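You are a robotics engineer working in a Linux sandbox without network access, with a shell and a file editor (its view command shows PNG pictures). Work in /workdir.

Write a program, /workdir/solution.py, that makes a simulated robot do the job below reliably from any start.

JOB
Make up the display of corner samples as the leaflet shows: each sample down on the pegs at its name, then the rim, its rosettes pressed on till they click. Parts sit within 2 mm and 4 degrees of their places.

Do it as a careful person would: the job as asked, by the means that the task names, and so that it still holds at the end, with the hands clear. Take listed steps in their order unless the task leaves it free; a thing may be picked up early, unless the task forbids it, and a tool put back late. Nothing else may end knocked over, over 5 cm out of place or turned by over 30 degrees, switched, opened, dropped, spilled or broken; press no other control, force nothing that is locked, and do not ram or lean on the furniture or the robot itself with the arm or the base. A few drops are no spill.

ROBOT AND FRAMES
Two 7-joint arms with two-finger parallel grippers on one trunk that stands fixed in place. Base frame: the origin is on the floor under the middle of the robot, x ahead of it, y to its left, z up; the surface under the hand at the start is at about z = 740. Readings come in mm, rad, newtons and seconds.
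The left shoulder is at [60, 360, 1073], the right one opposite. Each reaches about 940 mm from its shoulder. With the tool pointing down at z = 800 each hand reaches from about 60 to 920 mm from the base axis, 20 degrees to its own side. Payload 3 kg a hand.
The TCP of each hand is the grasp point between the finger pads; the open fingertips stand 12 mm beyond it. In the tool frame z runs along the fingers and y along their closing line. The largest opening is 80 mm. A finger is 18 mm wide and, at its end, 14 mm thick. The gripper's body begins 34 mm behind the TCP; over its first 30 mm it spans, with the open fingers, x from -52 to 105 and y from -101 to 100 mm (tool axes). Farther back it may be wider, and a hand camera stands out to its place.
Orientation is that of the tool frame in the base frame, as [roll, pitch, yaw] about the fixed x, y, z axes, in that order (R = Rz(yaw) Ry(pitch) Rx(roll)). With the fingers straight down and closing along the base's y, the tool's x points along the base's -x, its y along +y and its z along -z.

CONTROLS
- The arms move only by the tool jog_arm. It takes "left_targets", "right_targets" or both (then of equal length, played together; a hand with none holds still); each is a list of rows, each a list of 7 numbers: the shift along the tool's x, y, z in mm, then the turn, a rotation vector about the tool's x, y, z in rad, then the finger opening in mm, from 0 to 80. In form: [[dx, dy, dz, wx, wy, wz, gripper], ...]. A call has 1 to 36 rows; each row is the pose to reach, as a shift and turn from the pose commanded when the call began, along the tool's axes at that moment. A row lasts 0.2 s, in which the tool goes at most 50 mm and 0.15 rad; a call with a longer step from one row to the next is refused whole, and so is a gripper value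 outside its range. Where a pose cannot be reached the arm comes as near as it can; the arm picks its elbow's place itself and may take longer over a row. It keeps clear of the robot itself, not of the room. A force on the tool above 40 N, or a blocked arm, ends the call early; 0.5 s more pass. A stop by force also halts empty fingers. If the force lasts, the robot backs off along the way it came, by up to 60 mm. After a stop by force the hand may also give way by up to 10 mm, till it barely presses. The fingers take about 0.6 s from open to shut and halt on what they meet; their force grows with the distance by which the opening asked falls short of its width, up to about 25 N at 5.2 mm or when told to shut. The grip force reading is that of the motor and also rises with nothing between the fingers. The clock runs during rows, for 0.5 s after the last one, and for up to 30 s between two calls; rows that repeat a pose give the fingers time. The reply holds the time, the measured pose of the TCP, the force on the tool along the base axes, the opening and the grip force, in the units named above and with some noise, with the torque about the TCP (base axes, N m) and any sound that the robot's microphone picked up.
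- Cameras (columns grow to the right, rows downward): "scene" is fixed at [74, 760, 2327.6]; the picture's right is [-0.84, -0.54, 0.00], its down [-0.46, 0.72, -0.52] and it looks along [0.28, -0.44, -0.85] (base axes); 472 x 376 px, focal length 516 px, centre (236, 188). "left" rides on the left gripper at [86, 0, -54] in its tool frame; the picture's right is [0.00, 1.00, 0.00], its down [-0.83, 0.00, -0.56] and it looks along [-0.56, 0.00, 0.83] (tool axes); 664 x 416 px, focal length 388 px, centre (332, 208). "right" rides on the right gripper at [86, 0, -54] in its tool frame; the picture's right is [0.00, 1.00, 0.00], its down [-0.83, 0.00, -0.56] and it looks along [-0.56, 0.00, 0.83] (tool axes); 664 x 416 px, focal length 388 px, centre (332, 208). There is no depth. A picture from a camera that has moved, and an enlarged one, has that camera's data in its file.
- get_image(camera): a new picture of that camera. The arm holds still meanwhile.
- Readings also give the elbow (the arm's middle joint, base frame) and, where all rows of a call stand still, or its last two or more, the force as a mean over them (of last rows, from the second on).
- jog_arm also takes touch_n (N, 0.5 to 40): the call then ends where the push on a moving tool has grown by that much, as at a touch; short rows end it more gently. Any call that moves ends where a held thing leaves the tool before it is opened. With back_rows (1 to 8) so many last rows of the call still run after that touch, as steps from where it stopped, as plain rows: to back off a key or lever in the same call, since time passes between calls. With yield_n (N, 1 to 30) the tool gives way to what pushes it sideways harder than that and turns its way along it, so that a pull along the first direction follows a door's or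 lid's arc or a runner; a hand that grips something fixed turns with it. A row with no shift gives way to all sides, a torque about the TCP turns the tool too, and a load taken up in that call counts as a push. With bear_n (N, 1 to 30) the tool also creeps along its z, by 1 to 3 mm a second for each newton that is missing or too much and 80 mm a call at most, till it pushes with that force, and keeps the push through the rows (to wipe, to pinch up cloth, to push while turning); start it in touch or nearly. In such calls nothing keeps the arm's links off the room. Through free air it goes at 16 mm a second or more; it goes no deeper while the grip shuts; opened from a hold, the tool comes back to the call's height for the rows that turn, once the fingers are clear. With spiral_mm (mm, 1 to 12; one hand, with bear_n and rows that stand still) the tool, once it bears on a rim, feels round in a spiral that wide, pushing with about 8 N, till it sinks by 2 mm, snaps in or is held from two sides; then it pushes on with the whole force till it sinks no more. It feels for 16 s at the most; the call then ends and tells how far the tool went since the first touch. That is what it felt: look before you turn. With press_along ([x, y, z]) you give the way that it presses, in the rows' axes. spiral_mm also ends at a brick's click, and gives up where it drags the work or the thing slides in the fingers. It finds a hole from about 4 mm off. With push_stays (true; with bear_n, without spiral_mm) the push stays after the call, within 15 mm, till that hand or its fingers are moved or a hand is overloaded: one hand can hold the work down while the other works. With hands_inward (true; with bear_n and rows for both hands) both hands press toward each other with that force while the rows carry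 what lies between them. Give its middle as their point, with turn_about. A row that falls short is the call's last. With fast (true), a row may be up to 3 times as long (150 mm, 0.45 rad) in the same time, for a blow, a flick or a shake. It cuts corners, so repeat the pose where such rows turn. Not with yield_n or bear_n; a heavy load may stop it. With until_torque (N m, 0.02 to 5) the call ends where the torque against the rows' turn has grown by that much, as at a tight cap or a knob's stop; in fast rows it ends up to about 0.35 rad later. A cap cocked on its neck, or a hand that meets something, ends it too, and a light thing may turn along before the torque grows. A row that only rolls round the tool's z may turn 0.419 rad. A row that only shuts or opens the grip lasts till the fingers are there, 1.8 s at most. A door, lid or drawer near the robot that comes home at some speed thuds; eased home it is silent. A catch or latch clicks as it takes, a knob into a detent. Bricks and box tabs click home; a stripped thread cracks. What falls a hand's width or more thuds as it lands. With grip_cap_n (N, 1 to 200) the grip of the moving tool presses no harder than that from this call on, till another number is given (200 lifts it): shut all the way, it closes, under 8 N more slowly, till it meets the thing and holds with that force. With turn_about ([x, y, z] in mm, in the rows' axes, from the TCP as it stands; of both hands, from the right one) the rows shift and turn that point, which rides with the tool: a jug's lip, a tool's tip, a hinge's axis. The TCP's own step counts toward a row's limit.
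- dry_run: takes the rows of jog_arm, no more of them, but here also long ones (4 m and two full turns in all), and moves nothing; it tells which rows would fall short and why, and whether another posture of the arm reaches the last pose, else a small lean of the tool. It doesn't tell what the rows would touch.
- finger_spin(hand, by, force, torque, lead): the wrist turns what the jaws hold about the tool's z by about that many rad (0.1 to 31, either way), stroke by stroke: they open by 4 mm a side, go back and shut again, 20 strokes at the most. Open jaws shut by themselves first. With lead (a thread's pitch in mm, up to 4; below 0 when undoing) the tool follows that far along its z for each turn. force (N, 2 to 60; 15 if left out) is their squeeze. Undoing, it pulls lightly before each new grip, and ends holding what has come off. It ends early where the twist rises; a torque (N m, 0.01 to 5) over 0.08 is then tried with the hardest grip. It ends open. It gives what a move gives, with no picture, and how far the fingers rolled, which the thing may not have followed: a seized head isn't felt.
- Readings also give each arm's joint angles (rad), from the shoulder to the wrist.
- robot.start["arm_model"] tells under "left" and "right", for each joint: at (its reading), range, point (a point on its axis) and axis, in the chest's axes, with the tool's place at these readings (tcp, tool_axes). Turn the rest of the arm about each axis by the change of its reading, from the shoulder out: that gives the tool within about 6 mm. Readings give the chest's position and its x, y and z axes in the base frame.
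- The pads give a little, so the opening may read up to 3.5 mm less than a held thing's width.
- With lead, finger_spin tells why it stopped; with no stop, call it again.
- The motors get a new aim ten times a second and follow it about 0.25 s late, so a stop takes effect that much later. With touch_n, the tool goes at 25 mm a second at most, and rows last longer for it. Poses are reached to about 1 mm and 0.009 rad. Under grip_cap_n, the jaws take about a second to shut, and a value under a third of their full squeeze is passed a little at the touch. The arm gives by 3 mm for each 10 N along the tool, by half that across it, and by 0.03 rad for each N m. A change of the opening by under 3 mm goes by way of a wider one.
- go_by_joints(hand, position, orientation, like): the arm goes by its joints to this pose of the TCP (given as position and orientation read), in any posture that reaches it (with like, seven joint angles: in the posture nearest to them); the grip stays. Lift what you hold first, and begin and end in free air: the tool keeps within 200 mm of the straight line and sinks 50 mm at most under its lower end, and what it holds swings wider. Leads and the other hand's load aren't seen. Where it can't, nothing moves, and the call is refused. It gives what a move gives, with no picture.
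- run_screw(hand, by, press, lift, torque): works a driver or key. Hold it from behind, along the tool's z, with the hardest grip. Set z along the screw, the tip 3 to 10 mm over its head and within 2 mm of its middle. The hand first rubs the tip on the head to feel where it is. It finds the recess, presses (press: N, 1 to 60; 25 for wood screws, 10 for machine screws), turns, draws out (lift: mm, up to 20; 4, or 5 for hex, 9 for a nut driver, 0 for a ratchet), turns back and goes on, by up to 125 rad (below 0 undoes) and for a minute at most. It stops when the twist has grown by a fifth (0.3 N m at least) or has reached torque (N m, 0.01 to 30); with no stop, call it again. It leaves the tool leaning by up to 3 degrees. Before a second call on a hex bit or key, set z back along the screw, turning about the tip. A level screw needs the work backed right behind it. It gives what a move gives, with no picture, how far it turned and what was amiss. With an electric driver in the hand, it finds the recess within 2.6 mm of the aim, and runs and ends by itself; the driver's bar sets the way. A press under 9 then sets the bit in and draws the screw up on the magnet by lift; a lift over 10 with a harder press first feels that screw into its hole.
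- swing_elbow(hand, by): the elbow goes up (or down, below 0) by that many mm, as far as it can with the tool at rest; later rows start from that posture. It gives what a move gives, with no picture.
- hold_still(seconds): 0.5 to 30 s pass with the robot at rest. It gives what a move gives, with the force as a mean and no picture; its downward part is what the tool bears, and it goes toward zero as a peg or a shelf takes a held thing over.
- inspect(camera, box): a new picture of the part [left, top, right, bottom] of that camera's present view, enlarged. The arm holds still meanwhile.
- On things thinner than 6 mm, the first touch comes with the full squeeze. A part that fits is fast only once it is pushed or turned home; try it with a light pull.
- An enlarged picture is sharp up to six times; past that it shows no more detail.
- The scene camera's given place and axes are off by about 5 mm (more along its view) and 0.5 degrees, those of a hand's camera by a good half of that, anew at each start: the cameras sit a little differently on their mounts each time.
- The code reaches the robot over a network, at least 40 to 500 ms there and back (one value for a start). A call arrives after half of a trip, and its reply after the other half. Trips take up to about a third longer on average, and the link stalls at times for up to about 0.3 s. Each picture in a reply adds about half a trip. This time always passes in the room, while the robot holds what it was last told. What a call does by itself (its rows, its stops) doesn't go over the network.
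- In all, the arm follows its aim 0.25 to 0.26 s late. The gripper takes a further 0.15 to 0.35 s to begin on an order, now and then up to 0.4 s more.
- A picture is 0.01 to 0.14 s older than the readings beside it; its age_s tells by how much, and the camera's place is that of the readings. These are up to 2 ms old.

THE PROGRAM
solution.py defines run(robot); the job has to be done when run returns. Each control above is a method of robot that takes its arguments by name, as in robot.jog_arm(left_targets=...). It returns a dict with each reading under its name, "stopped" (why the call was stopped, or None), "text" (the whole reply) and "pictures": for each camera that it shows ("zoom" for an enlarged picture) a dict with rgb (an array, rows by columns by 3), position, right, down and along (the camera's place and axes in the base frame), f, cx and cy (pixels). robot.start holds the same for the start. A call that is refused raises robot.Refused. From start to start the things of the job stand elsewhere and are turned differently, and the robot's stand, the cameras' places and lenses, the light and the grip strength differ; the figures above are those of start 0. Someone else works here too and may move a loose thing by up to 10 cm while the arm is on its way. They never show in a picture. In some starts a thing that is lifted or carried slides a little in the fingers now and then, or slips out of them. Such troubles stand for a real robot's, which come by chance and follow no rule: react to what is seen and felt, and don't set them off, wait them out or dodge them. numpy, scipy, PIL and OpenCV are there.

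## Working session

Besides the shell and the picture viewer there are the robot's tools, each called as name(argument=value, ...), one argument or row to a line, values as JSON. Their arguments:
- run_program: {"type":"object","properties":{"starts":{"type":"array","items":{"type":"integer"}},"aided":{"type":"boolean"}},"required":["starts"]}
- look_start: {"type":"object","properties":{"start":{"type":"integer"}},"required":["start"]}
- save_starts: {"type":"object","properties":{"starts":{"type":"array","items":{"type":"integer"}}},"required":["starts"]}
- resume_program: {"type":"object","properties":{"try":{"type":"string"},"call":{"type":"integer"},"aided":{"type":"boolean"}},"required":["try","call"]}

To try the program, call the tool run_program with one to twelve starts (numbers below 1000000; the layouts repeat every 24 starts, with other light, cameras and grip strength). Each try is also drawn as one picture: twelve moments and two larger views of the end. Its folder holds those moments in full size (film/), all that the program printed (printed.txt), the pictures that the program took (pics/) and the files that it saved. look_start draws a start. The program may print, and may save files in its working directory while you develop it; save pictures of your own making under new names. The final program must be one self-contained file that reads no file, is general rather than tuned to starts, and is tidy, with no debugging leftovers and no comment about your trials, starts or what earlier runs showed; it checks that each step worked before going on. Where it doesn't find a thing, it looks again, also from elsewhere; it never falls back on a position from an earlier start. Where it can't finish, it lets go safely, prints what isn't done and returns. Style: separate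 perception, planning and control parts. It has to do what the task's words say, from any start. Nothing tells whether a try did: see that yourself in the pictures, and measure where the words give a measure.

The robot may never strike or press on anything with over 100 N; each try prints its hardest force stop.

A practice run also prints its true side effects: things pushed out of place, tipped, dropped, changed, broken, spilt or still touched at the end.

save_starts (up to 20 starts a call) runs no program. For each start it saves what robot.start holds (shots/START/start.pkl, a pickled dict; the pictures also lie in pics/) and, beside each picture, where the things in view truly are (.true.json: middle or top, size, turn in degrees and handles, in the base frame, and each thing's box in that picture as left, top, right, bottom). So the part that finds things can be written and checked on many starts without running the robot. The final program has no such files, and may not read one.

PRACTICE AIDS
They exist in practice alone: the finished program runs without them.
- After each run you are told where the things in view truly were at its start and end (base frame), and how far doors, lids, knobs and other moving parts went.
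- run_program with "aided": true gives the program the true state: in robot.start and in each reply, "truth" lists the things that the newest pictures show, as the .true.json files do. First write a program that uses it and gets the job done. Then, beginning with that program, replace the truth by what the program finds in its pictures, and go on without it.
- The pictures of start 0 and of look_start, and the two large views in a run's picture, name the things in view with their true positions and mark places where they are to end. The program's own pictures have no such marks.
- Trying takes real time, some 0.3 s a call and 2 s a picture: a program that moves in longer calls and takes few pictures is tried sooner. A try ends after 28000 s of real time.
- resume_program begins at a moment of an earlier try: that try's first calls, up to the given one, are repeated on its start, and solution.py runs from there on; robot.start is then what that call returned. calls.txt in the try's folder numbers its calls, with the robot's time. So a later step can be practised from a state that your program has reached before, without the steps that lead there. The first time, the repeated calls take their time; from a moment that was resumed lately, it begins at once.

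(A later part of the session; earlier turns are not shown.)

```bash
cd /workdir; cat src/35_scene.py src/40_reach.py
```

```text
# ======================================================================================
# Perception: the scene
# ======================================================================================

@dataclass(eq=False)
class Part:
    name: str
    pose: np.ndarray = None      # None while its place is unknown
    place: int = None            # which of its places on the board it sits in

    @property
    def shape(self):
        return SHAPES[self.name]

    @property
    def middle(self):
        return apply(self.pose, self.shape.middle)

    def corners(self, margin=0.0):
        return [apply(self.pose, box_corners(b, margin)) for b in self.shape.boxes]


def title(part):
    return {"sample": f"the {part.name} sample", "rosette": "a rosette"}.get(kind_of(part.name), f"a {part.name} rail")


def strongest_step(points, values, frame, span, width):
    """The straight line, nearly across the frame's x, beyond which the values rise most.

    Gives the rise, and a frame on the line whose x points beyond it.
    """
    best = (0.0, None)
    edges = np.arange(span[0] - width, span[1] + width + 1)
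    for angle in np.arange(-8, 8.1, 0.5) * DEG:
        turned = frame @ pose(turn=angle * UP)
        x = (points - turned[:3, 3]) @ turned[:3, 0]
        count, total = (np.r_[0, np.histogram(x, edges, weights=w)[0].cumsum()] for w in (None, values))
        means = (total[width:] - total[:-width]) / (count[width:] - count[:-width] + 30 * width)
        rise = means[width:] - means[:-width]
        if rise.max() > best[0]:
            best = (rise.max(), turned @ pose((span[0] + rise.argmax(), 0, 0)))
    return best


class Scene:
    """What is known of the table and the things on it."""

    TALL = 1500.0

    def __init__(self, board):
        self.board = board
        self.table = board[2, 3] - BOARD_THICKNESS
        self.parts = [Part(name) for name in KIT]
        self.grid = Grid(board[:2, 3] - (560, 800), board[:2, 3] + (420, 800), 1.0)
        self.floor = np.full(self.grid.shape, np.inf, np.float32)   # lowest height seen, over the table
        self.ground = np.full(self.grid.shape, self.table + TRAY_HEIGHT, np.float32)
        self.fixed = np.zeros(self.grid.shape, np.float32)          # leaflet and walls
        self.table_colour = None

    def known(self, without=()):
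        return [part for part in self.parts if part.pose is not None and part not in without]

    def missing(self):
        return [part for part in self.parts if part.pose is None]

    def hulls_round(self, name, where, without=()):
        """The hulls of the parts that lie near enough to hide some of this one."""
        own = apply(where, SHAPES[name].skin[::5])
        return [planes for part in self.known(without)
                if cdist(own, apply(part.pose, part.shape.skin[::5])).min() < 50
                for planes in world_hulls(part.shape, part.pose)]

    def levels_at(self, point):
        """The heights at which something may lie flat there."""
        beyond = (np.abs(apply(inverse(self.board), point)[:2]) - BOARD.boxes[0, 3:5]).max()
        on_board = [self.board[2, 3] + h for h in (0, PEG_HEIGHT, RAIL_HEIGHT, 20)] if beyond < 10 else []
        return on_board + ([self.table, self.table + TRAY_HEIGHT] if beyond > -10 else [])

    def lies_evenly(self, shape, where, without):
        """Whether the table or a tray has been seen all round that pose, and no other part lies there."""
        rim = np.vstack([surface_points([b * [1, 1, 0, 1, 1, 0] + [0, 0, 0, 5, 5, 0]], 5) for b in shape.boxes])
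        floor = self.floor[tuple(self.cells(apply(where, rim)))]
        floor = floor[np.isfinite(floor)]
        return (tilt_of(where) < 0.01 and len(floor) > len(rim) / 5
                and np.mean(abs(self.table + floor - where[2, 3]) < 2) > 0.9
                and not any(covered_share(shape, where, part.shape, part.pose) for part in self.known(without)))

    # ---- the parts

    def check(self, part, where, views):
        """The fit of the part close round that pose. None where the views show no such part there."""
        hulls = self.hulls_round(part.name, where, [part])
        turn = 0 if part.name == "rosette" else 2.5 / part.shape.points[:, 0].max()
        fit = fit_shape(part.shape, where, views, [3, 3, 0, 0, 0, turn], hulls)
        colour = skin_colour(part.shape, fit.pose, views, hulls)
        there = fit.quality > LEAST_QUALITY - 0.1 and colour is not None
        return fit if there and colour_miss(part.name, colour) < MOST_MISS else None

    def on_other_levels(self, shape, where, view, levels):
        """The flat poses on those levels at which the view would show the shape in the same spot."""
        top = apply(where, shape.middle * [1, 1, 1.5])
        ray = (top - view.eye) / (top - view.eye)[2]
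        flat = pose(top, yaw_of(where) * UP) @ pose(-shape.middle * [1, 1, 1.5])
        return [pose(ray * (z - flat[2, 3])) @ flat for z in levels]

    def refit(self, part, views, slack):
        """Measures a loose part again. Tells whether it is still there, and is what it was taken for.

        It takes two views to tell on which level it lies.
        """
        showing = best_views(part.shape, part.pose, views)
        if not showing:
            return False
        levels = sorted(self.levels_at(part.middle), key=lambda z: abs(z - part.pose[2, 3]))
        guesses = [part.pose] * int(tilt_of(part.pose) > 0.02)
        guesses += self.on_other_levels(part.shape, part.pose, showing[0], levels[:3 if showing[1:] else 1])
        alike = {other.name: other for other in self.parts
                 if other.place is None and kind_of(other.name) == kind_of(part.name)}
        misfits = self.misfits(sorted(alike), guesses, views, slack, [part])
        if not misfits:
            return False
        name = min(misfits, key=lambda name: misfits[name][1] - 1.5 * (name == part.name))
        if name == part.name:
            part.pose = misfits[name][0]
        elif misfits[name][1] < MOST_COST:
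            part.pose, alike[name].pose = alike[name].pose, misfits[name][0]
        return name == part.name

    def update(self, views):
        """Measures the loose parts in these views, forgets those that are gone, and seeks missing ones."""
        for part in self.known():
            if part.place is not None or part.pose is None:
                continue
            before, points = part.pose, apply(part.pose, part.shape.skin)
            showing = [view for view in best_views(part.shape, part.pose, views)
                       if view.sees(points).mean() > 0.7 and np.linalg.norm(view.eye - part.middle) < 450]
            if showing and not self.refit(part, showing, 4.0) and part.pose is before:
                part.pose = None
        self.search(views)
        self.read_floor(views)

    def is_taken(self, kind, where):
        """Whether a known part, the board's own pattern or the leaflet accounts for that outline."""
        shape = SHAPES["black" if kind == "sample" else kind]
        others = [(part.shape, part.pose, 0.3) for part in self.known()
                  if where[2, 3] < part.pose[2, 3] + 12]
        if kind != "rosette":
            others += [(SHAPES[name], self.board @ seat, 0.7)
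                       for name in set(KIT) - {"rosette"} for seat in seats_of(name)]
        feet = apply(inverse(self.board) @ where, shape.skin * [1, 1, 0])
        sunk = (feet[:, 2] < -5) & (np.abs(feet[:, :2]) < BOARD.boxes[0, 3:5] - 2).all(1)
        return (sunk.mean() > 0.1 or self.fixed[tuple(self.cells(feet.mean(0) + self.board[:3, 3]))] > self.table + 5
                or any(covered_share(shape, where, *other[:2]) > other[2] for other in others))

    def misfits(self, names, guesses, views, slack, without=()):
        """Fits one thing. Gives its pose and its misfit under each name that might be its own."""
        shape = SHAPES[names[0]]
        views, hulls = best_views(shape, guesses[0], views), self.hulls_round(names[0], guesses[0], without)
        colour = skin_colour(shape, guesses[0], views, hulls)
        if colour is None:
            return {}
        likeliest = min(names, key=lambda name: colour_miss(name, colour))
        first = resting_fit(likeliest, guesses, views, hulls, slack,
                            lambda where: self.lies_evenly(shape, where, without))
        colour = skin_colour(shape, first.pose, views, hulls)
        if colour is None or first.quality < LEAST_QUALITY - 0.1:
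            return {}
        doubt = LEAN_DOUBT * (tilt_of(first.pose) > 0.01)
        fits = {name: fit_shape(SHAPES[name], first.pose, views, [1, 1, 0, 0, 0, 0.01], hulls)
                for name in names if colour_miss(name, colour) < MOST_MISS}
        return {name: (fit.pose, colour_miss(name, colour) - 12 * (fit.quality - doubt))
                for name, fit in fits.items() if fit.quality - doubt > LEAST_QUALITY}

    def sightings(self, kind, hints, views, count):
        """The misfits of the things at the best hints."""
        names = sorted({part.name for part in self.missing() if kind_of(part.name) == kind})
        shape, tried, found = SHAPES[names[0]], [], []
        for _, where, view in sorted(hints, key=lambda hint: -hint[0]):
            guesses = self.on_other_levels(shape, raised(where, -1.5 * shape.middle[2]), view,
                                           self.levels_at(apply(where, shape.middle)))
            guesses = [guess for guess in guesses if not self.is_taken(kind, guess)]
            if not guesses or any(covered_share(shape, where, shape, other) > 0.75 for other in tried):
                continue
            tried.append(where)
            found.append({name: entry for name, entry in self.misfits(names, guesses, views, 6.0).items()
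                          if not self.is_taken(kind, entry[0])})
            if len(tried) == count:
                break
        return [names for names in found if names]

    def search(self, views):
        """Looks for the missing parts in these views."""
        z = self.table + 18
        kinds = [kind for kind in (*OUTLINES, "rosette")
                 if any(kind_of(part.name) == kind for part in self.missing())]
        hints = [(*hint, view) for view in views for hint in
                 outline_hints(view, [kind for kind in kinds if kind in OUTLINES], z)
                 + (rosette_hints(view, z) if "rosette" in kinds else [])]
        for group in (["sample"], ["short", "long"], ["rosette"]):
            found = []
            for kind in set(group) & set(kinds):
                own = [(score, where, view) for score, what, where, view in hints if what == kind]
                count = sum(kind_of(part.name) == kind for part in self.missing())
                found += self.sightings(kind, own, views, count + 7)
            self.name_sightings([part for part in self.missing() if kind_of(part.name) in group], found)

    def name_sightings(self, wanted, found):
        """Gives each wanted part the sighting that suits it, no two in the same spot."""
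        kept = []
        for names in sorted(found, key=lambda names: min(cost for _, cost in names.values())):
            name = min(names, key=lambda n: names[n][1])
            shape, where = SHAPES[name], names[name][0]
            if all(covered_share(shape, where, *other[:2]) < 0.3 for other in kept):
                kept.append((shape, where, names))
        costs = np.array([[names.get(part.name, (None, 0))[1] for *_, names in kept] for part in wanted])
        for i, j in zip(*linear_sum_assignment(np.minimum(costs, 0).reshape(len(wanted), len(kept)))):
            if costs[i, j] < MOST_COST:
                wanted[i].pose = kept[j][2][wanted[i].name][0]
                wanted[i].cost = costs[i, j]

    # ---- the table, the leaflet and the walls

    def cells(self, points):
        index = np.rint(self.grid.index(points)).astype(int)
        return np.moveaxis(np.clip(index, 0, np.array(self.grid.shape) - 1), -1, 0)

    def table_samples(self, views):
        """Points on the table's level and what the views show there."""
        points, values = [], []
        for view in views:
            grid = grid_under(view, self.table, 1.7)
            seen, valid = top_view(view, grid, self.table)
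            points.append(grid.points(self.table)[valid])
            values.append(seen[valid])
        return np.vstack(points), np.vstack(values)

    def find_surroundings(self, views):
        """The table's colour in front of the board, the leaflet behind it, and walls beside it."""
        points, values = self.table_samples(views)
        x, y, _ = apply(inverse(self.board), points).T
        self.table_colour = np.median(values[(x < -165) & (x > -260) & (abs(y) < 250)], axis=0)
        values = values - self.table_colour
        cells = self.grid.points(self.table)
        behind = (x > POST_X) & (abs(y) < 2 * POST_Y)
        paper = (values[:, 1:].sum(1) > 0.1) & (warmth(values) < 0.3) & (values[:, 0] > -0.2)
        middle = behind & (abs(y) < POST_Y)
        rise, foot = strongest_step(points[middle], paper[middle] * 1.0, self.board, (165, 380), 10)
        if rise > 0.25:
            depth, along, _ = apply(inverse(foot), points[behind & paper]).T
            along = along[(depth > 2) & (depth < 10)]
            centre = max(range(-120, 120, 2), key=lambda c: (abs(along - c) < LEAFLET_WIDTH / 2).sum())
            self.leaflet = foot @ pose((0, centre, -BOARD_THICKNESS))
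            for spread in ([12, 40, 0, 0, 0, 0.06], [3, 6, 0, 0, 0, 0.02]):
                self.leaflet = fit_shape(LEAFLET, self.leaflet, views, spread).pose
            depth, along, _ = np.moveaxis(apply(inverse(self.leaflet), cells), -1, 0)
            height = np.minimum(depth / np.tan(LEAFLET_LEAN), LEAFLET_HEIGHT * np.cos(LEAFLET_LEAN))
            self.fixed[:] = np.where((depth > 0) & (abs(along) < LEAFLET_WIDTH / 2 + 1),
                                     self.table + height, 0)
        plain = (np.abs(values[:, 1:]).max(1) < 0.15) & (x < POST_X + 100)
        self.walls = []
        for side in (1, -1):
            outer = plain & (side * y > 2 * POST_Y)
            rise, foot = strongest_step(points[outer], -warmth(values[outer]),
                                        self.board @ pose(turn=side * np.pi / 2 * UP), (450, 750), 20)
            if rise < 0.02:
                continue
            beyond = apply(inverse(foot), points)[:, 0]
            if np.median(warmth(values[(beyond > 0) & (beyond < 20)])) < -0.02:
                self.walls.append((rise, foot))
                self.fixed[apply(inverse(foot), cells)[..., 0] > 0] = self.TALL
        self.fixed[-1] = self.TALL

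    def read_floor(self, views):
        """Notes where the views show bare table, a tray, or something blue that may stand tall.

        A spot is bare if the table shows at it, or behind the point a tray's height above it.
        """
        covers = [corners for part in self.known() for corners in part.corners(2.0)]
        for view in views:
            under = grid_under(view, self.table, 1.0)
            low, high = self.cells(under.low), self.cells(under.low + under.shape)
            window = Grid(self.grid.low + low, self.grid.low + high, 1.0)
            floor = self.floor[low[0]:low[0] + window.shape[0], low[1]:low[1] + window.shape[1]]
            for level in (0, TRAY_HEIGHT - 1):
                values, valid = top_view(view, window, self.table + level, covers)
                values -= self.table_colour
                bare = (abs(warmth(values) + 0.04) < 0.2) & (abs(values[..., 1:].sum(2)) < 0.14)
                blue = cv2.morphologyEx(np.uint8(warmth(values) < -0.3), cv2.MORPH_OPEN, np.ones((15, 15)))
                height = np.where(cv2.medianBlur(np.uint8(bare), 3), 0, np.where(blue, self.TALL, TRAY_HEIGHT))
                np.minimum(floor, height, out=floor, where=valid, casting="unsafe")
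        apart, nearest = distance_transform_edt(np.isinf(self.floor), return_indices=True)
        floor = np.where(apart < 25, self.floor[tuple(nearest)], TRAY_HEIGHT)
        heap = binary_fill_holes(cv2.morphologyEx(np.uint8(floor == self.TALL), cv2.MORPH_CLOSE, np.ones((15, 15))))
        heap = np.uint8(heap)
        heap_height = np.minimum(12 + 0.8 * cv2.distanceTransform(heap, cv2.DIST_L2, 5), 80)
        self.ground = np.float32(self.table + np.where(heap, heap_height, floor))

    def mark_taken(self, shape, where):
        """Notes that something unknown lies under that shape."""
        for b in shape.boxes:
            for layer, base in ((self.floor, 0), (self.ground, self.table)):
                self.grid.fill(layer, apply(where, box_corners(b)), base + TRAY_HEIGHT)

    def heights(self, without=()):
        """The height of the topmost thing at each cell of the grid."""
        heights = self.ground.copy()
        for part in self.known():
            if part.pose[2, 3] < self.table + 2:
                for corners in part.corners(0.5):
                    self.grid.fill(heights, corners, self.table)
        solids = [apply(self.board, box_corners(b)) for b in BOARD.boxes]
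        solids += [corners for part in self.known(without) for corners in part.corners()]
        for corners in sorted(solids, key=lambda corners: corners[:, 2].max()):
            self.grid.fill(heights, corners, corners[:, 2].max())
        return np.maximum(heights, self.fixed)


# ======================================================================================
# Planning: what a hand can reach, and what it would touch
# ======================================================================================

SIDES = ("left", "right")
SIDE_SIGN = {"left": 1, "right": -1}            # which way along y each arm stands
DOWN = np.diag([-1.0, 1.0, -1.0, 1.0])          # the tool with its fingers straight down
UPPER_ARM, FOREARM, FOREARM_BEND, WRIST_ASIDE, WRIST_BACK = 326.5, 392.5, 12 * DEG, 88.0, 207.0
LEAST_STRETCH, MOST_ROLL = 205.0, 50 * DEG
TWIST_RANGE = (-114 * DEG, 204 * DEG)
MID_TWIST = np.mean(TWIST_RANGE)


def tool_pose(position, yaw, lean=(0, 0, 0)):
    """The tool pointing down, turned by yaw and then leant by a level rotation vector."""
    return pose(position, lean) @ pose(turn=yaw * UP) @ DOWN


def tool_yaw(tools):
    return np.arctan2(-tools[..., 1, 0] - tools[..., 0, 1], tools[..., 1, 1] - tools[..., 0, 0])


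def tool_lean(tool):
    axis = np.cross(-UP, tool[:3, 2])
    return unit(axis) * np.arctan2(np.linalg.norm(axis), -tool[2, 2])


class Reach:
    """One arm's joints and range. Its twist is the tool's turn about its own axis, counted inward."""

    def __init__(self, side, readings):
        model = readings["arm_model"][side]
        chest, tool = np.eye(4), np.eye(4)
        chest[:3] = np.c_[np.transpose(readings["chest axes"]), readings["chest position"]]
        tool[:3] = np.c_[np.transpose(model["tool_axes"]), model["tcp"]]
        self.side, self.tool = side, chest @ tool
        self.at, self.limits = np.array(model["at"]), np.transpose(model["range"])
        self.points, self.axes = apply(chest, model["point"]), unit(model["axis"] @ chest[:3, :3].T)
        self.shoulder = self.points[0]

    def links(self, joints):
        """How each link stands at these joint angles, from where the model has it."""
        turns = (pose(point, axis * angle) @ pose(-point)
                 for point, axis, angle in zip(self.points, self.axes, joints - self.at))
        return list(accumulate(turns, np.matmul))

    def joints_for(self, tool):
        """The joint angles for that pose, with the elbow on top and the forearm hardly rolled."""
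        x, y, _ = self.wrist(tool)
        joints = np.array([np.arctan2(y, x) * self.axes[0, 2], 0.4, 0, 1.9, 0, 0.8, -self.twist(tool)])
        pull = np.diag([0, 0, 20, 0, 3, 0, 0])
        for _ in range(10):
            links = self.links(joints)
            now = links[-1] @ self.tool
            axes = np.array([link[:3, :3] @ axis for link, axis in zip(links, self.axes)])
            levers = now[:3, 3] - [apply(link, point) for link, point in zip(links, self.points)]
            rates = np.vstack([np.cross(axes, levers).T, 200 * axes.T, pull, 5 * np.eye(7)])
            miss = np.r_[(tool - now)[:3, 3], 200 * turn_of(tool @ inverse(now)), -pull @ joints, np.zeros(7)]
            joints = np.clip(joints + np.clip(np.linalg.lstsq(rates, miss)[0], -0.4, 0.4), *self.limits)
        return joints

    def swing(self, start, goal):
        """The tool's poses while the joints turn evenly from the one set of angles to the other."""
        count = int(np.abs((goal - start) * [25, 25, 15, 20, 12, 12, 8]).max()) + 2
        return [self.links(joints)[-1] @ self.tool for joints in np.linspace(start, goal, count)]

    def wrist(self, tools):
        """The way from the shoulder to the last joint."""
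        return tools[..., :3, 3] - WRIST_BACK * tools[..., :3, 2] - self.shoulder

    def posture(self, tools, near=MID_TWIST):
        """How far the arm must stretch for each pose, how far its forearm must roll, and its twist."""
        wrist, along = self.wrist(tools), tools[..., :3, 2]
        aside = unit(np.cross(along, wrist))
        outward = np.cross(aside, along)
        centre = wrist - WRIST_ASIDE * outward
        stretch = np.linalg.norm(centre, axis=-1)
        corner = np.arccos(np.minimum((stretch ** 2 + FOREARM ** 2 - UPPER_ARM ** 2) / (2 * stretch * FOREARM), 1))
        slope = (np.arcsin(centre[..., 2] / stretch) - corner - FOREARM_BEND)[..., None]
        forearm = unit(centre * [1, 1, 0]) * np.cos(slope) + UP * np.sin(slope)
        ahead, across = (forearm * outward).sum(-1), (forearm * aside).sum(-1)
        roll = np.arctan2(across * np.sign(ahead), abs(ahead) + 0.03)
        x, y = ((outward * tools[..., :3, k]).sum(-1) for k in (0, 1))
        return stretch, roll, nearest_angle(SIDE_SIGN[self.side] * (np.arctan2(y, -x) - roll), near)

    def twist(self, tools, near=MID_TWIST):
        return self.posture(tools, near)[2]

    def yaw(self, tool, near):
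        """The tool's yaw with as many whole turns as the wrist has there."""
        x, y, _ = self.wrist(tool)
        return nearest_angle(tool_yaw(tool), np.arctan2(y, x) - SIDE_SIGN[self.side] * self.twist(tool, near))

    def spare(self, tools):
        """How far inside the arm's range each pose lies; a degree at the wrist counts as 2 mm."""
        stretch, roll, twist = self.posture(tools)
        own_half = SIDE_SIGN[self.side] * tools[..., 1, 3] + 0.6 * tools[..., 0, 3] - 130
        angles = np.min([twist - TWIST_RANGE[0], TWIST_RANGE[1] - twist, MOST_ROLL - abs(roll)], axis=0)
        return np.min([UPPER_ARM + FOREARM - stretch, (stretch - LEAST_STRETCH) / 2, own_half, 2 * angles / DEG], axis=0)

    def strain(self, tools):
        """A cost that grows toward the edge of the range, and is infinite beyond it."""
        spare = self.spare(tools)
        return np.where(spare < 3, np.inf, (np.maximum(50 - spare, 0) / 25) ** 2)

    def path(self, start, goal, step, turn_step, twist=MID_TWIST):
        """Poses on the straight way to the goal, turning the way that the wrist's range allows."""
        ends = [np.r_[tool[:3, 3], self.yaw(tool, near), tool_lean(tool)]
                for tool, near in ((start, twist), (goal, MID_TWIST))]
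        change = ends[1] - ends[0]
        turn = abs(change[3]) + np.linalg.norm(change[4:])
        count = int(max(np.linalg.norm(change[:3]) / step, turn / turn_step)) + 1
        return [tool_pose(v[:3], v[3], v[4:]) for v in np.linspace(*ends, count + 1)[1:]]


# The gripper's body with its camera, and the wrist, in the tool's frame.
HAND = np.vstack([
    surface_points([box((-19, 19), (-94, 94), (-44, -34)), box((-22, 22), (-102, 102), (-70, -44)),
                    box((-53, -22), (-18, 18), (-84, -47)), box((76, 108), (-14, 14), (-85, -49))], 10),
    surface_points([box((-27, 27), (-102, 102), (-135, -70)), box((27, 76), (-8, 8), (-100, -65))], 20),
    surface_points([box((-50, 50), (-50, 50), (-300, -105))], 34)])


@cache
def finger_points(gap):
    boxes = finger_boxes(gap)
    return np.vstack([surface_points(boxes[:2], 3.7), surface_points(boxes[2:], 6)])


class Room:
    """The scene's heights, for asking whether something fits."""

    def __init__(self, scene, without=()):
        self.scene, self.heights, self.widened = scene, scene.heights(without), {}

    def overlap(self, where, points, slack):
        """By how much these points must rise to be clear of all that is within slack of them."""
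        if slack not in self.widened:
            outline = cv2.MORPH_ELLIPSE if slack < 8 else cv2.MORPH_RECT
            self.widened[slack] = cv2.dilate(self.heights,
                                             cv2.getStructuringElement(outline, (2 * slack + 1,) * 2))
        points = apply(where, points)
        return (self.widened[slack][tuple(self.scene.cells(points))] - points[:, 2]).max()

    def hand_fits(self, tool, gap, slack):
        return (self.overlap(tool, finger_points(gap), slack) < -0.5
                and self.overlap(tool, HAND, slack + 1) < -1)
```

```bash
cd /workdir; cat src/45_plan.py src/50_arm.py
```

```text
# ======================================================================================
# Planning: grips, moves and routes
# ======================================================================================

@dataclass(frozen=True)
class Grip:
    width: float
    most_rise: float      # how much higher than usual the fingers may take it


GRIPS = {"sample": Grip(LEG_WIDTH, 4.0), "short": Grip(RAIL_WIDTH, 5.0), "long": Grip(RAIL_WIDTH, 5.0),
         "rosette": Grip(2 * ROSETTE_PROFILE[0][0], 1.5)}
LEANS = np.array([0, 10, -10, 20, -20, 26, -26, 32, 38, 43]) * DEG      # about the closing line
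SIDE_ROLL = 12 * DEG
TIP_CLEARANCE, TIP_BEYOND, FINGER_HALF = 2.7, 11.5, 9.0
# The room that the open fingers leave round the part, the room round them, and what that costs.
PICK_ROOMS = ((8, 4, 0), (6, 2, 1.5), (3, 1, 5))


@dataclass(eq=False)
class Hold:
    """A way to hold a part."""
    spot: np.ndarray      # a frame under the gripped spot, in the part's frame; y is the closing line
    tool: np.ndarray      # the tool in the part's frame
    cost: float
    exact: bool           # whether the part's place in the hand is known well enough to seat it


def grip_spots(name):
    """Where a part can be gripped: (frame, cost, whether it may be seated so)."""
    if name == "rosette":
        return [(np.eye(4), 0, True)]
    if name in SLOTS:
        # Near a leg's end, with the corner toward the camera, the fingers fit between neighbours.
        return [(flat_pose(*((along, 9) if leg == 0 else (9, along)), 0, (leg + back) * np.pi / 2),
                 0.3 * back + (70 - along) / 20, along == 70 and not back)
                for leg in (0, 1) for along in (70, 55, 40) for back in (0, 2)]
    # Beside a seated rail there is room for a finger only between the samples' ends.
    between = FIRST_TIP_Y - LEG * np.sqrt(0.5) - SLOT_PITCH * np.arange(0.5, 5)
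    seating = [0, ROW_X] if name == "short" else abs(between)
    others = [0, 45, 90, 120, RAIL_LENGTH[name] / 2 - 32]
    return [(pose((along, 0, 0)), (along / 70) ** 2, exact) for exact, spots in ((True, seating), (False, others))
            for along in sorted({sign * spot for spot in spots for sign in (1, -1)})]


@cache
def holds_of(name):
    holds = []
    for spot, cost, exact in grip_spots(name):
        for lean in LEANS:
            height = TIP_CLEARANCE + TIP_BEYOND * np.cos(lean) + FINGER_HALF * abs(np.sin(lean))
            tool = spot @ tool_pose(height * UP, 0, (0, lean, 0))
            inside = np.abs(apply(tool, HAND)[:, None] - SHAPES[name].boxes[:, :3]) < SHAPES[name].boxes[:, 3:] + 4
            if not inside.all(2).any():
                holds.append(Hold(spot, tool, cost + (lean / (15 * DEG)) ** 2, exact))
    return holds


def centred_between_pads(where, hold):
    """A part's pose in the tool's frame, once the pads have turned and pushed it to lie between them."""
    spot = where @ hold.spot @ pose(7 * UP)
    wanted = np.sign(spot[1, 1]) * np.array([0, 1, 0])
    turn = pose(turn=np.cross(spot[:3, 1], wanted))
    return pose(spot[:3, 3] * [1, 0, 1]) @ turn @ pose(-spot[:3, 3]) @ where


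@dataclass(eq=False)
class Pick:
    side: str
    hold: Hold
    stance: np.ndarray    # the part's pose, of those that are alike the one that the hold refers to
    tool: np.ndarray
    opening: float
    cost: float
    square: bool          # whether the fingers meet the part just as the hold has it


@dataclass(eq=False)
class Ending:
    """A way to bring a part to its place."""
    side: str
    hold: Hold
    target: np.ndarray    # the part's pose when it is let go
    place: int
    cost: float


@dataclass(eq=False)
class Move:
    part: Part
    pick: Pick
    target: np.ndarray
    place: int = None     # None where the part is only set aside


@dataclass(eq=False)
class Load:
    """A part in the hand."""
    part: Part
    hold: Hold
    where: np.ndarray     # the part's pose in the tool's frame


def release_poses(name):
    """Poses about its seat at which a part may be let go, with their costs.

    A long rail may be let go once it is on the posts, where the hand can't follow it down.
    """
    poses = [(np.eye(4), 0)]
    if name == "long":
        poses += [(pose(rise * UP) @ pose(10 * UP, (roll * DEG, 0, 0)) @ pose(-10 * UP), 1 + abs(roll) / 3)
                  for rise, roll in ((4, 0), (4, 4), (4, -4), (8, 0), (8, 4), (8, -4), (8, 8), (8, -8))]
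    return poses


class Planner:
    def __init__(self, scene, reaches):
        self.scene, self.reaches = scene, reaches
        self.failed = []      # poses of the tool at which a grip went wrong

    # ---- taking a part up

    def pick_at(self, name, hold, stance, roll, room):
        """The tool's pose, opening and cost for this hold, rolled about the part. None if blocked."""
        grip = GRIPS[kind_of(name)]
        pivot = hold.spot @ pose(7 * UP)
        tool = stance @ pivot @ pose(turn=(roll, 0, 0)) @ inverse(pivot) @ hold.tool
        doubt = 6 * sum(np.linalg.norm(other[:3, 3] - tool[:3, 3]) < 12
                        and np.linalg.norm(turn_of(inverse(other) @ tool)) < 0.4 for other in self.failed)
        for play, slack, cost in PICK_ROOMS:
            opening = round(grip.width + 2 * play + 10 * abs(np.sin(roll)))
            rise = max(room.overlap(tool, finger_points(opening), slack) + 1.2, 0)
            if rise <= grip.most_rise and room.hand_fits(raised(tool, rise), opening, slack):
                return raised(tool, rise), opening, cost + rise + doubt, rise < 1 and abs(roll) < 0.01
        return None

    def picks(self, part, room, holds, rolled):
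        """The free ways to take the part with these holds; rolled: also with the hand rolled."""
        for hold in holds:
            stances = part.pose @ likenesses(part.name)
            strains = {side: reach.strain(stances @ hold.tool) for side, reach in self.reaches.items()}
            for k, stance in enumerate(stances):
                if min(strain[k] for strain in strains.values()) == np.inf and not rolled:
                    continue
                slant = np.arcsin((stance @ hold.spot)[2, 1])
                rolls = {0, -slant / 2, -slant, SIDE_ROLL - slant, -SIDE_ROLL - slant} if rolled else {0}
                for roll in rolls if part.name != "rosette" else {-slant}:
                    found = self.pick_at(part.name, hold, stance, roll, room)
                    for side, reach in self.reaches.items() if found else ():
                        tool, opening, cost, square = found
                        cost += hold.cost + reach.strain(tool) + (roll / (6 * DEG)) ** 2 / 2
                        if cost < np.inf:
                            yield Pick(side, hold, stance, tool, opening, cost, square)

    # ---- putting it down

    def endings(self, part):
        """For each arm, hold and free place, the best way to seat the part."""
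        room, name = Room(self.scene, [part]), part.name
        taken = {other.place for other in self.scene.parts if other.name == name and other is not part}
        releases, release_costs = zip(*release_poses(name))
        gap = round(GRIPS[kind_of(name)].width)
        rooms = ((gap + 8, 3, 0), (gap, 1, 1))
        endings = []
        for place, seat in enumerate(seats_of(name)):
            if place in taken:
                continue
            targets = (self.scene.board @ seat @ likenesses(name)[:, None] @ releases).reshape(-1, 4, 4)
            for hold in holds_of(name):
                for side, reach in self.reaches.items() if hold.exact else ():
                    tools = targets @ hold.tool
                    costs = hold.cost + reach.strain(tools) + np.resize(release_costs, len(tools))
                    best = None
                    for k in np.argsort(costs):
                        if costs[k] >= (best.cost if best else np.inf):
                            break
                        extra = next((cost for opening, slack, cost in rooms
                                      if room.hand_fits(tools[k], opening, slack)), np.inf)
                        extra += 3 * (room.overlap(tools[k], HAND, 6) > -2)
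                        if costs[k] + extra < (best.cost if best else np.inf):
                            best = Ending(side, hold, targets[k], place, costs[k] + extra)
                    endings += [best] if best else []
        return sorted(endings, key=lambda ending: ending.cost)

    def free_poses(self, part, room):
        """Poses on the bare table in front of the board with room round the part, and their costs."""
        scene = self.scene
        room_round = cv2.distanceTransform((room.heights < scene.table + 1).astype(np.uint8), cv2.DIST_L2, 5)
        x, y = np.mgrid[-350:-170:15, -480:481:15].reshape(2, -1)
        middles = apply(scene.board, np.c_[x, y, np.full(len(x), -BOARD_THICKNESS)])
        outline = surface_points(part.shape.boxes * [1, 1, 0, 1, 1, 0], 20) - part.shape.middle * [1, 1, 0]
        poses, costs = [], []
        for yaw in np.arange(0, 360, 30 if part.name in RAIL_LENGTH else 45) * DEG:
            turn = flat_pose(0, 0, 0, yaw)
            around = room_round[tuple(scene.cells(middles[:, None] + apply(turn, outline)))].min(1)
            for middle, free in zip(middles[around > 18], around[around > 18]):
                poses.append(pose(middle) @ turn @ pose(-part.shape.middle * [1, 1, 0]))
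                costs.append(max(36 - free, 0) / 3)
        return np.array(poses).reshape(-1, 4, 4), np.array(costs)

    def parking(self, part, grips, endings, room):
        """Where to set the part aside, so that it can be seated from there.

        grips: (side, tool in the part's frame, cost). Gives the number of the grip to use, and the pose.
        """
        poses, costs = self.free_poses(part, room)
        onward = np.full(len(poses), 30.0)
        for ending in endings[:24]:
            tools = poses[:, None] @ likenesses(part.name)[::3 if part.name == "rosette" else 1] @ ending.hold.tool
            way = np.linalg.norm(poses[:, :2, 3] - ending.target[:2, 3], axis=1) / 300
            onward = np.minimum(onward, ending.cost + way + self.reaches[ending.side].strain(tools).min(1))
        costs = costs + onward + np.linalg.norm(poses[:, :2, 3] - part.pose[:2, 3], axis=1) / 300
        totals = np.array([cost + costs + self.reaches[side].strain(poses @ tool) for side, tool, cost in grips])
        opening = round(GRIPS[kind_of(part.name)].width + 14)
        for index in np.argsort(totals, axis=None)[:300]:
            i, j = np.unravel_index(index, totals.shape)
            if totals[i, j] < np.inf and room.overlap(poses[j] @ grips[i][1], finger_points(opening), 6) < 2 \
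                    and room.overlap(poses[j] @ grips[i][1], HAND, 10) < -3:
                return i, poses[j]
        return None

    # ---- what to do next

    def seating_move(self, part, endings, room):
        if tilt_of(part.pose) > 2 * DEG:
            return None
        best, move = np.inf, None
        picks = self.picks(part, room, list({ending.hold: 0 for ending in endings}), rolled=False)
        for pick in picks:
            for ending in endings:
                way = np.linalg.norm(ending.target[:2, 3] - part.middle[:2]) / 300
                cost = pick.cost + ending.cost - pick.hold.cost + way
                if (pick.square and pick.hold is ending.hold and pick.side == ending.side and cost < best
                        and cost < endings[0].cost + 12):
                    best, move = cost, Move(part, pick, ending.target, ending.place)
        return move

    def parking_move(self, part, endings, room):
        picks = [pick for pick in self.picks(part, room, holds_of(part.name), rolled=False)
                 if tilt_of(part.pose) < 2 * DEG]
        picks = picks or list(self.picks(part, room, holds_of(part.name), rolled=True))
        picks = [pick for side in SIDES
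                 for pick in sorted((p for p in picks if p.side == side), key=lambda p: p.cost)[:10]]
        found = picks and self.parking(part, [(p.side, p.hold.tool, p.cost) for p in picks], endings, room)
        return Move(part, picks[found[0]], found[1]) if found else None

    def hindrances(self, part, waiting):
        """The fewest loose parts, nearest first, without which this one could be taken."""
        own = apply(part.pose, part.shape.skin)
        apart = {other: cdist(own, apply(other.pose, other.shape.skin)).min()
                 for other in self.scene.known(waiting) if other.place is None}
        near = sorted((other for other in apart if apart[other] < 60), key=apart.get)
        for group in [[other] for other in near] + [near] * (len(near) > 1):
            room = Room(self.scene, [part, *group])
            holds = [hold for hold in holds_of(part.name) if hold.cost < 5]
            if any(self.picks(part, room, holds, rolled=tilt_of(part.pose) > 2 * DEG)):
                yield from group

    def next_move(self, part, waiting=()):
        """The move that seats the part or, failing that, brings that nearer. None if there is none.

        waiting: the parts that this one is in the way of; it is then only set aside.
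        """
        room, endings = Room(self.scene, [part]), self.endings(part)
        move = (not waiting and self.seating_move(part, endings, room)) or self.parking_move(part, endings, room)
        if move:
            return move
        waiting = [*waiting, part]
        moves = (self.next_move(other, waiting) for other in self.hindrances(part, waiting))
        return next(filter(None, moves), None)

    # ---- routes and poses for the empty hand

    def route(self, side, start, goal, opening, load=None):
        """A free way to the goal: for each leg its end, and whether the arm may swing there by its joints."""
        reach, scene = self.reaches[side], self.scene
        room = Room(scene, [load.part] if load else [])
        points = np.vstack([HAND, surface_points(finger_boxes(opening), 8)]
                           + ([apply(load.where, surface_points(load.part.shape.boxes, 10))] if load else []))

        def in_the_open(tool):
            x, y, _ = apply(inverse(scene.board), tool[:3, 3])
            return pose(scene.board[:3, :3] @ [min(x, -130) - x, np.clip(y, -250, 250) - y, 0]) @ tool

        def leg(a, b):
            """Its cost, and whether it is a swing."""
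            line = reach.path(a, b, 20, 0.08)
            if len(line) > 2 and all(room.overlap(tool, points, 20) < -12
                                     for tool in reach.swing(reach.joints_for(a), reach.joints_for(b))):
                return len(line) + 8 + 10 * max(-reach.spare(b), 0), True
            if any(room.overlap(tool, points, 1) > -4 for tool in line):
                return np.inf, False
            return 5 * len(line) + np.maximum(-reach.spare(np.array(line)), 0).sum(), False

        best, legs = np.inf, None
        for height in scene.table + np.array([0, 85, 130, 200]):
            first, last = (raised(tool, max(height - tool[2, 3], 0)) for tool in (start, goal))
            climb = sum(6 + rise / 10 for rise in (first[2, 3] - start[2, 3], last[2, 3] - goal[2, 3]) if rise)
            for via in ([], [in_the_open(first)], [in_the_open(last)], [in_the_open(first), in_the_open(last)]):
                stops = [first, *via, last]
                least = sum(len(reach.path(a, b, 20, 0.08)) + 4 for a, b in zip(stops, stops[1:]))
                if climb + least + 4 < best:
                    costs, swings = zip(*map(leg, stops, stops[1:]))
                    if climb + sum(costs) < best:
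                        best, legs = climb + sum(costs), list(zip([*stops, goal], [False, *swings, False]))
        return legs

    def lookout(self, side, mount, point, distance, yaw, pitch):
        """A free pose, as near as may be to the one asked, from which the camera looks at the point."""
        room, choices = Room(self.scene), []
        for turn in np.arange(-180, 180, 30):
            for tilt in (30, 15, 0, -15, -30):
                for farther in (1, 1.25, 1.6):
                    tool = look_pose(mount, point, distance * farther, yaw + turn * DEG, tilt * DEG)
                    cost = (abs(turn) / 30 + abs(tilt - pitch / DEG) / 12 + 5 * (farther - 1)
                            + self.reaches[side].strain(tool))
                    choices.append((cost, tool))
        for cost, tool in sorted(choices, key=lambda choice: choice[0]):
            if (cost < np.inf and room.overlap(tool, HAND, 20) < -20
                    and room.overlap(tool, finger_points(80), 20) < -20):
                return tool
        return None

    def press_pose(self, point):
        """The arm and the pose with which the shut fingertips rest on that point."""
        room, choices = Room(self.scene), []
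        for yaw in np.arange(0, 360, 30) * DEG:
            for lean in LEANS[:5]:
                lowest_edge = pose((-FINGER_HALF * np.sign(lean), 0, TIP_BEYOND))
                tool = flat_pose(*point, yaw) @ tool_pose((0, 0, 0), 0, (0, lean, 0)) @ inverse(lowest_edge)
                choices += [(reach.strain(tool) + (lean / (8 * DEG)) ** 2, side, tool)
                            for side, reach in self.reaches.items()]
        for cost, side, tool in sorted(choices, key=lambda choice: choice[0]):
            if cost < np.inf and room.hand_fits(raised(tool, 1.5), 0, 3):
                return side, tool
        return None


def look_pose(mount, point, distance, yaw, pitch):
    """The tool's pose at which its camera has the point in the middle of its picture."""
    tool = flat_pose(0, 0, 0, yaw) @ pose(turn=(0, pitch, 0)) @ DOWN
    tool[:3, 3] = point - apply(tool @ mount, (0, 0, distance))
    return tool


# ======================================================================================
# Control: one arm
# ======================================================================================

class Link:
    """The robot and its newest readings."""

    def __init__(self, robot):
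        self.robot, self.readings = robot, dict(robot.start)

    def call(self, control, **arguments):
        reply = getattr(self.robot, control)(**arguments)
        self.readings.update(reply)
        return reply


class Arm:
    MAX_ROWS, MAX_TURN = 19, 0.13

    def __init__(self, link, side):
        self.link, self.side = link, side
        self.reach = Reach(side, link.readings)
        self.opening = float(np.clip(self.gap, 0, 80))
        self.load = None
        self.camera = camera_from([(self.pose, stated_camera(link.readings["pictures"][side]))])

    def reading(self, name):
        return np.array(self.link.readings[f"{self.side}_{name}"], float)

    @property
    def pose(self):
        return pose(self.reading("position"),
                    Rotation.from_euler("xyz", self.reading("orientation")).as_rotvec())

    @property
    def gap(self):
        return float(self.reading("finger_gap"))

    def miss(self, target):
        """How far the tool is from the target, in mm and rad."""
        error = inverse(self.pose) @ target
        return np.linalg.norm(error[:3, 3]), np.linalg.norm(turn_of(error))

    def jog(self, poses, **options):
        steps = [inverse(self.pose) @ where for where in poses]
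        rows = [[*map(float, np.r_[step[:3, 3], turn_of(step)]), self.opening] for step in steps]
        return self.link.call("jog_arm", **{f"{self.side}_targets": rows}, **options)

    def path_to(self, target, step):
        return self.reach.path(self.pose, target, step, self.MAX_TURN, -self.reading("joint angles")[6])

    def move(self, target, opening=None, step=40.0, rest=1, **options):
        """Goes straight to the target and rests there for some rows. Gives the last reply."""
        if opening is not None:
            self.opening = float(opening)
        for _ in range(6):
            path = self.path_to(target, step)
            last = len(path) <= self.MAX_ROWS
            reply = self.jog(path + [target] * rest if last else path[:self.MAX_ROWS], **options)
            if last or reply["stopped"]:
                break
        return reply

    def swing(self, target):
        """Goes to the target by the joints, which brings the elbow back on top. Gives the last reply."""
        try:
            return self.link.call("go_by_joints", hand=self.side, position=target[:3, 3].tolist(),
                                  orientation=Rotation.from_matrix(target[:3, :3]).as_euler("xyz").tolist(),
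                                  like=self.reach.joints_for(target).tolist())
        except self.link.robot.Refused:
            return self.move(target, step=25)

    def lower(self, depth, touch):
        """Goes straight down, slowly at the end, till the push reaches touch."""
        depths = np.r_[np.arange(5, depth - 6, 5), np.arange(depth, max(depth - 8, 0), -2)[::-1], depth]
        return self.jog([raised(self.pose, -d) for d in depths], touch_n=touch)

    def align(self, target, points, tolerance):
        """Corrects the tool's pose till these points on it stand over their places. Gives what is left."""
        for attempt in range(6):
            miss = np.linalg.norm((apply(self.pose, points) - apply(target, points)) * [1, 1, 0.3], axis=1).max()
            if miss < tolerance * (1 + 0.15 * attempt) or attempt == 5:
                return miss
            if self.move(target, step=10, rest=2)["stopped"]:
                return np.inf

    def set_fingers(self, opening):
        """Opens or shuts the fingers and waits till they have come to rest."""
        self.opening = float(opening)
        for _ in range(4):
            self.link.call("jog_arm", **{f"{self.side}_targets": [[0.0] * 6 + [self.opening]] * 2})
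            if abs(self.gap - opening) < 1.5 or self.reading("gripper_force") > 10:
                break

    def look(self, zoom=None):
        """A view from the hand's camera; zoom is a box of its picture to enlarge."""
        if zoom is None:
            picture = self.link.call("get_image", camera=self.side)["pictures"][self.side]
        else:
            picture = self.link.call("inspect", camera=self.side, box=zoom)["pictures"]["zoom"]
        return View(picture, self.camera, self.gap)
```

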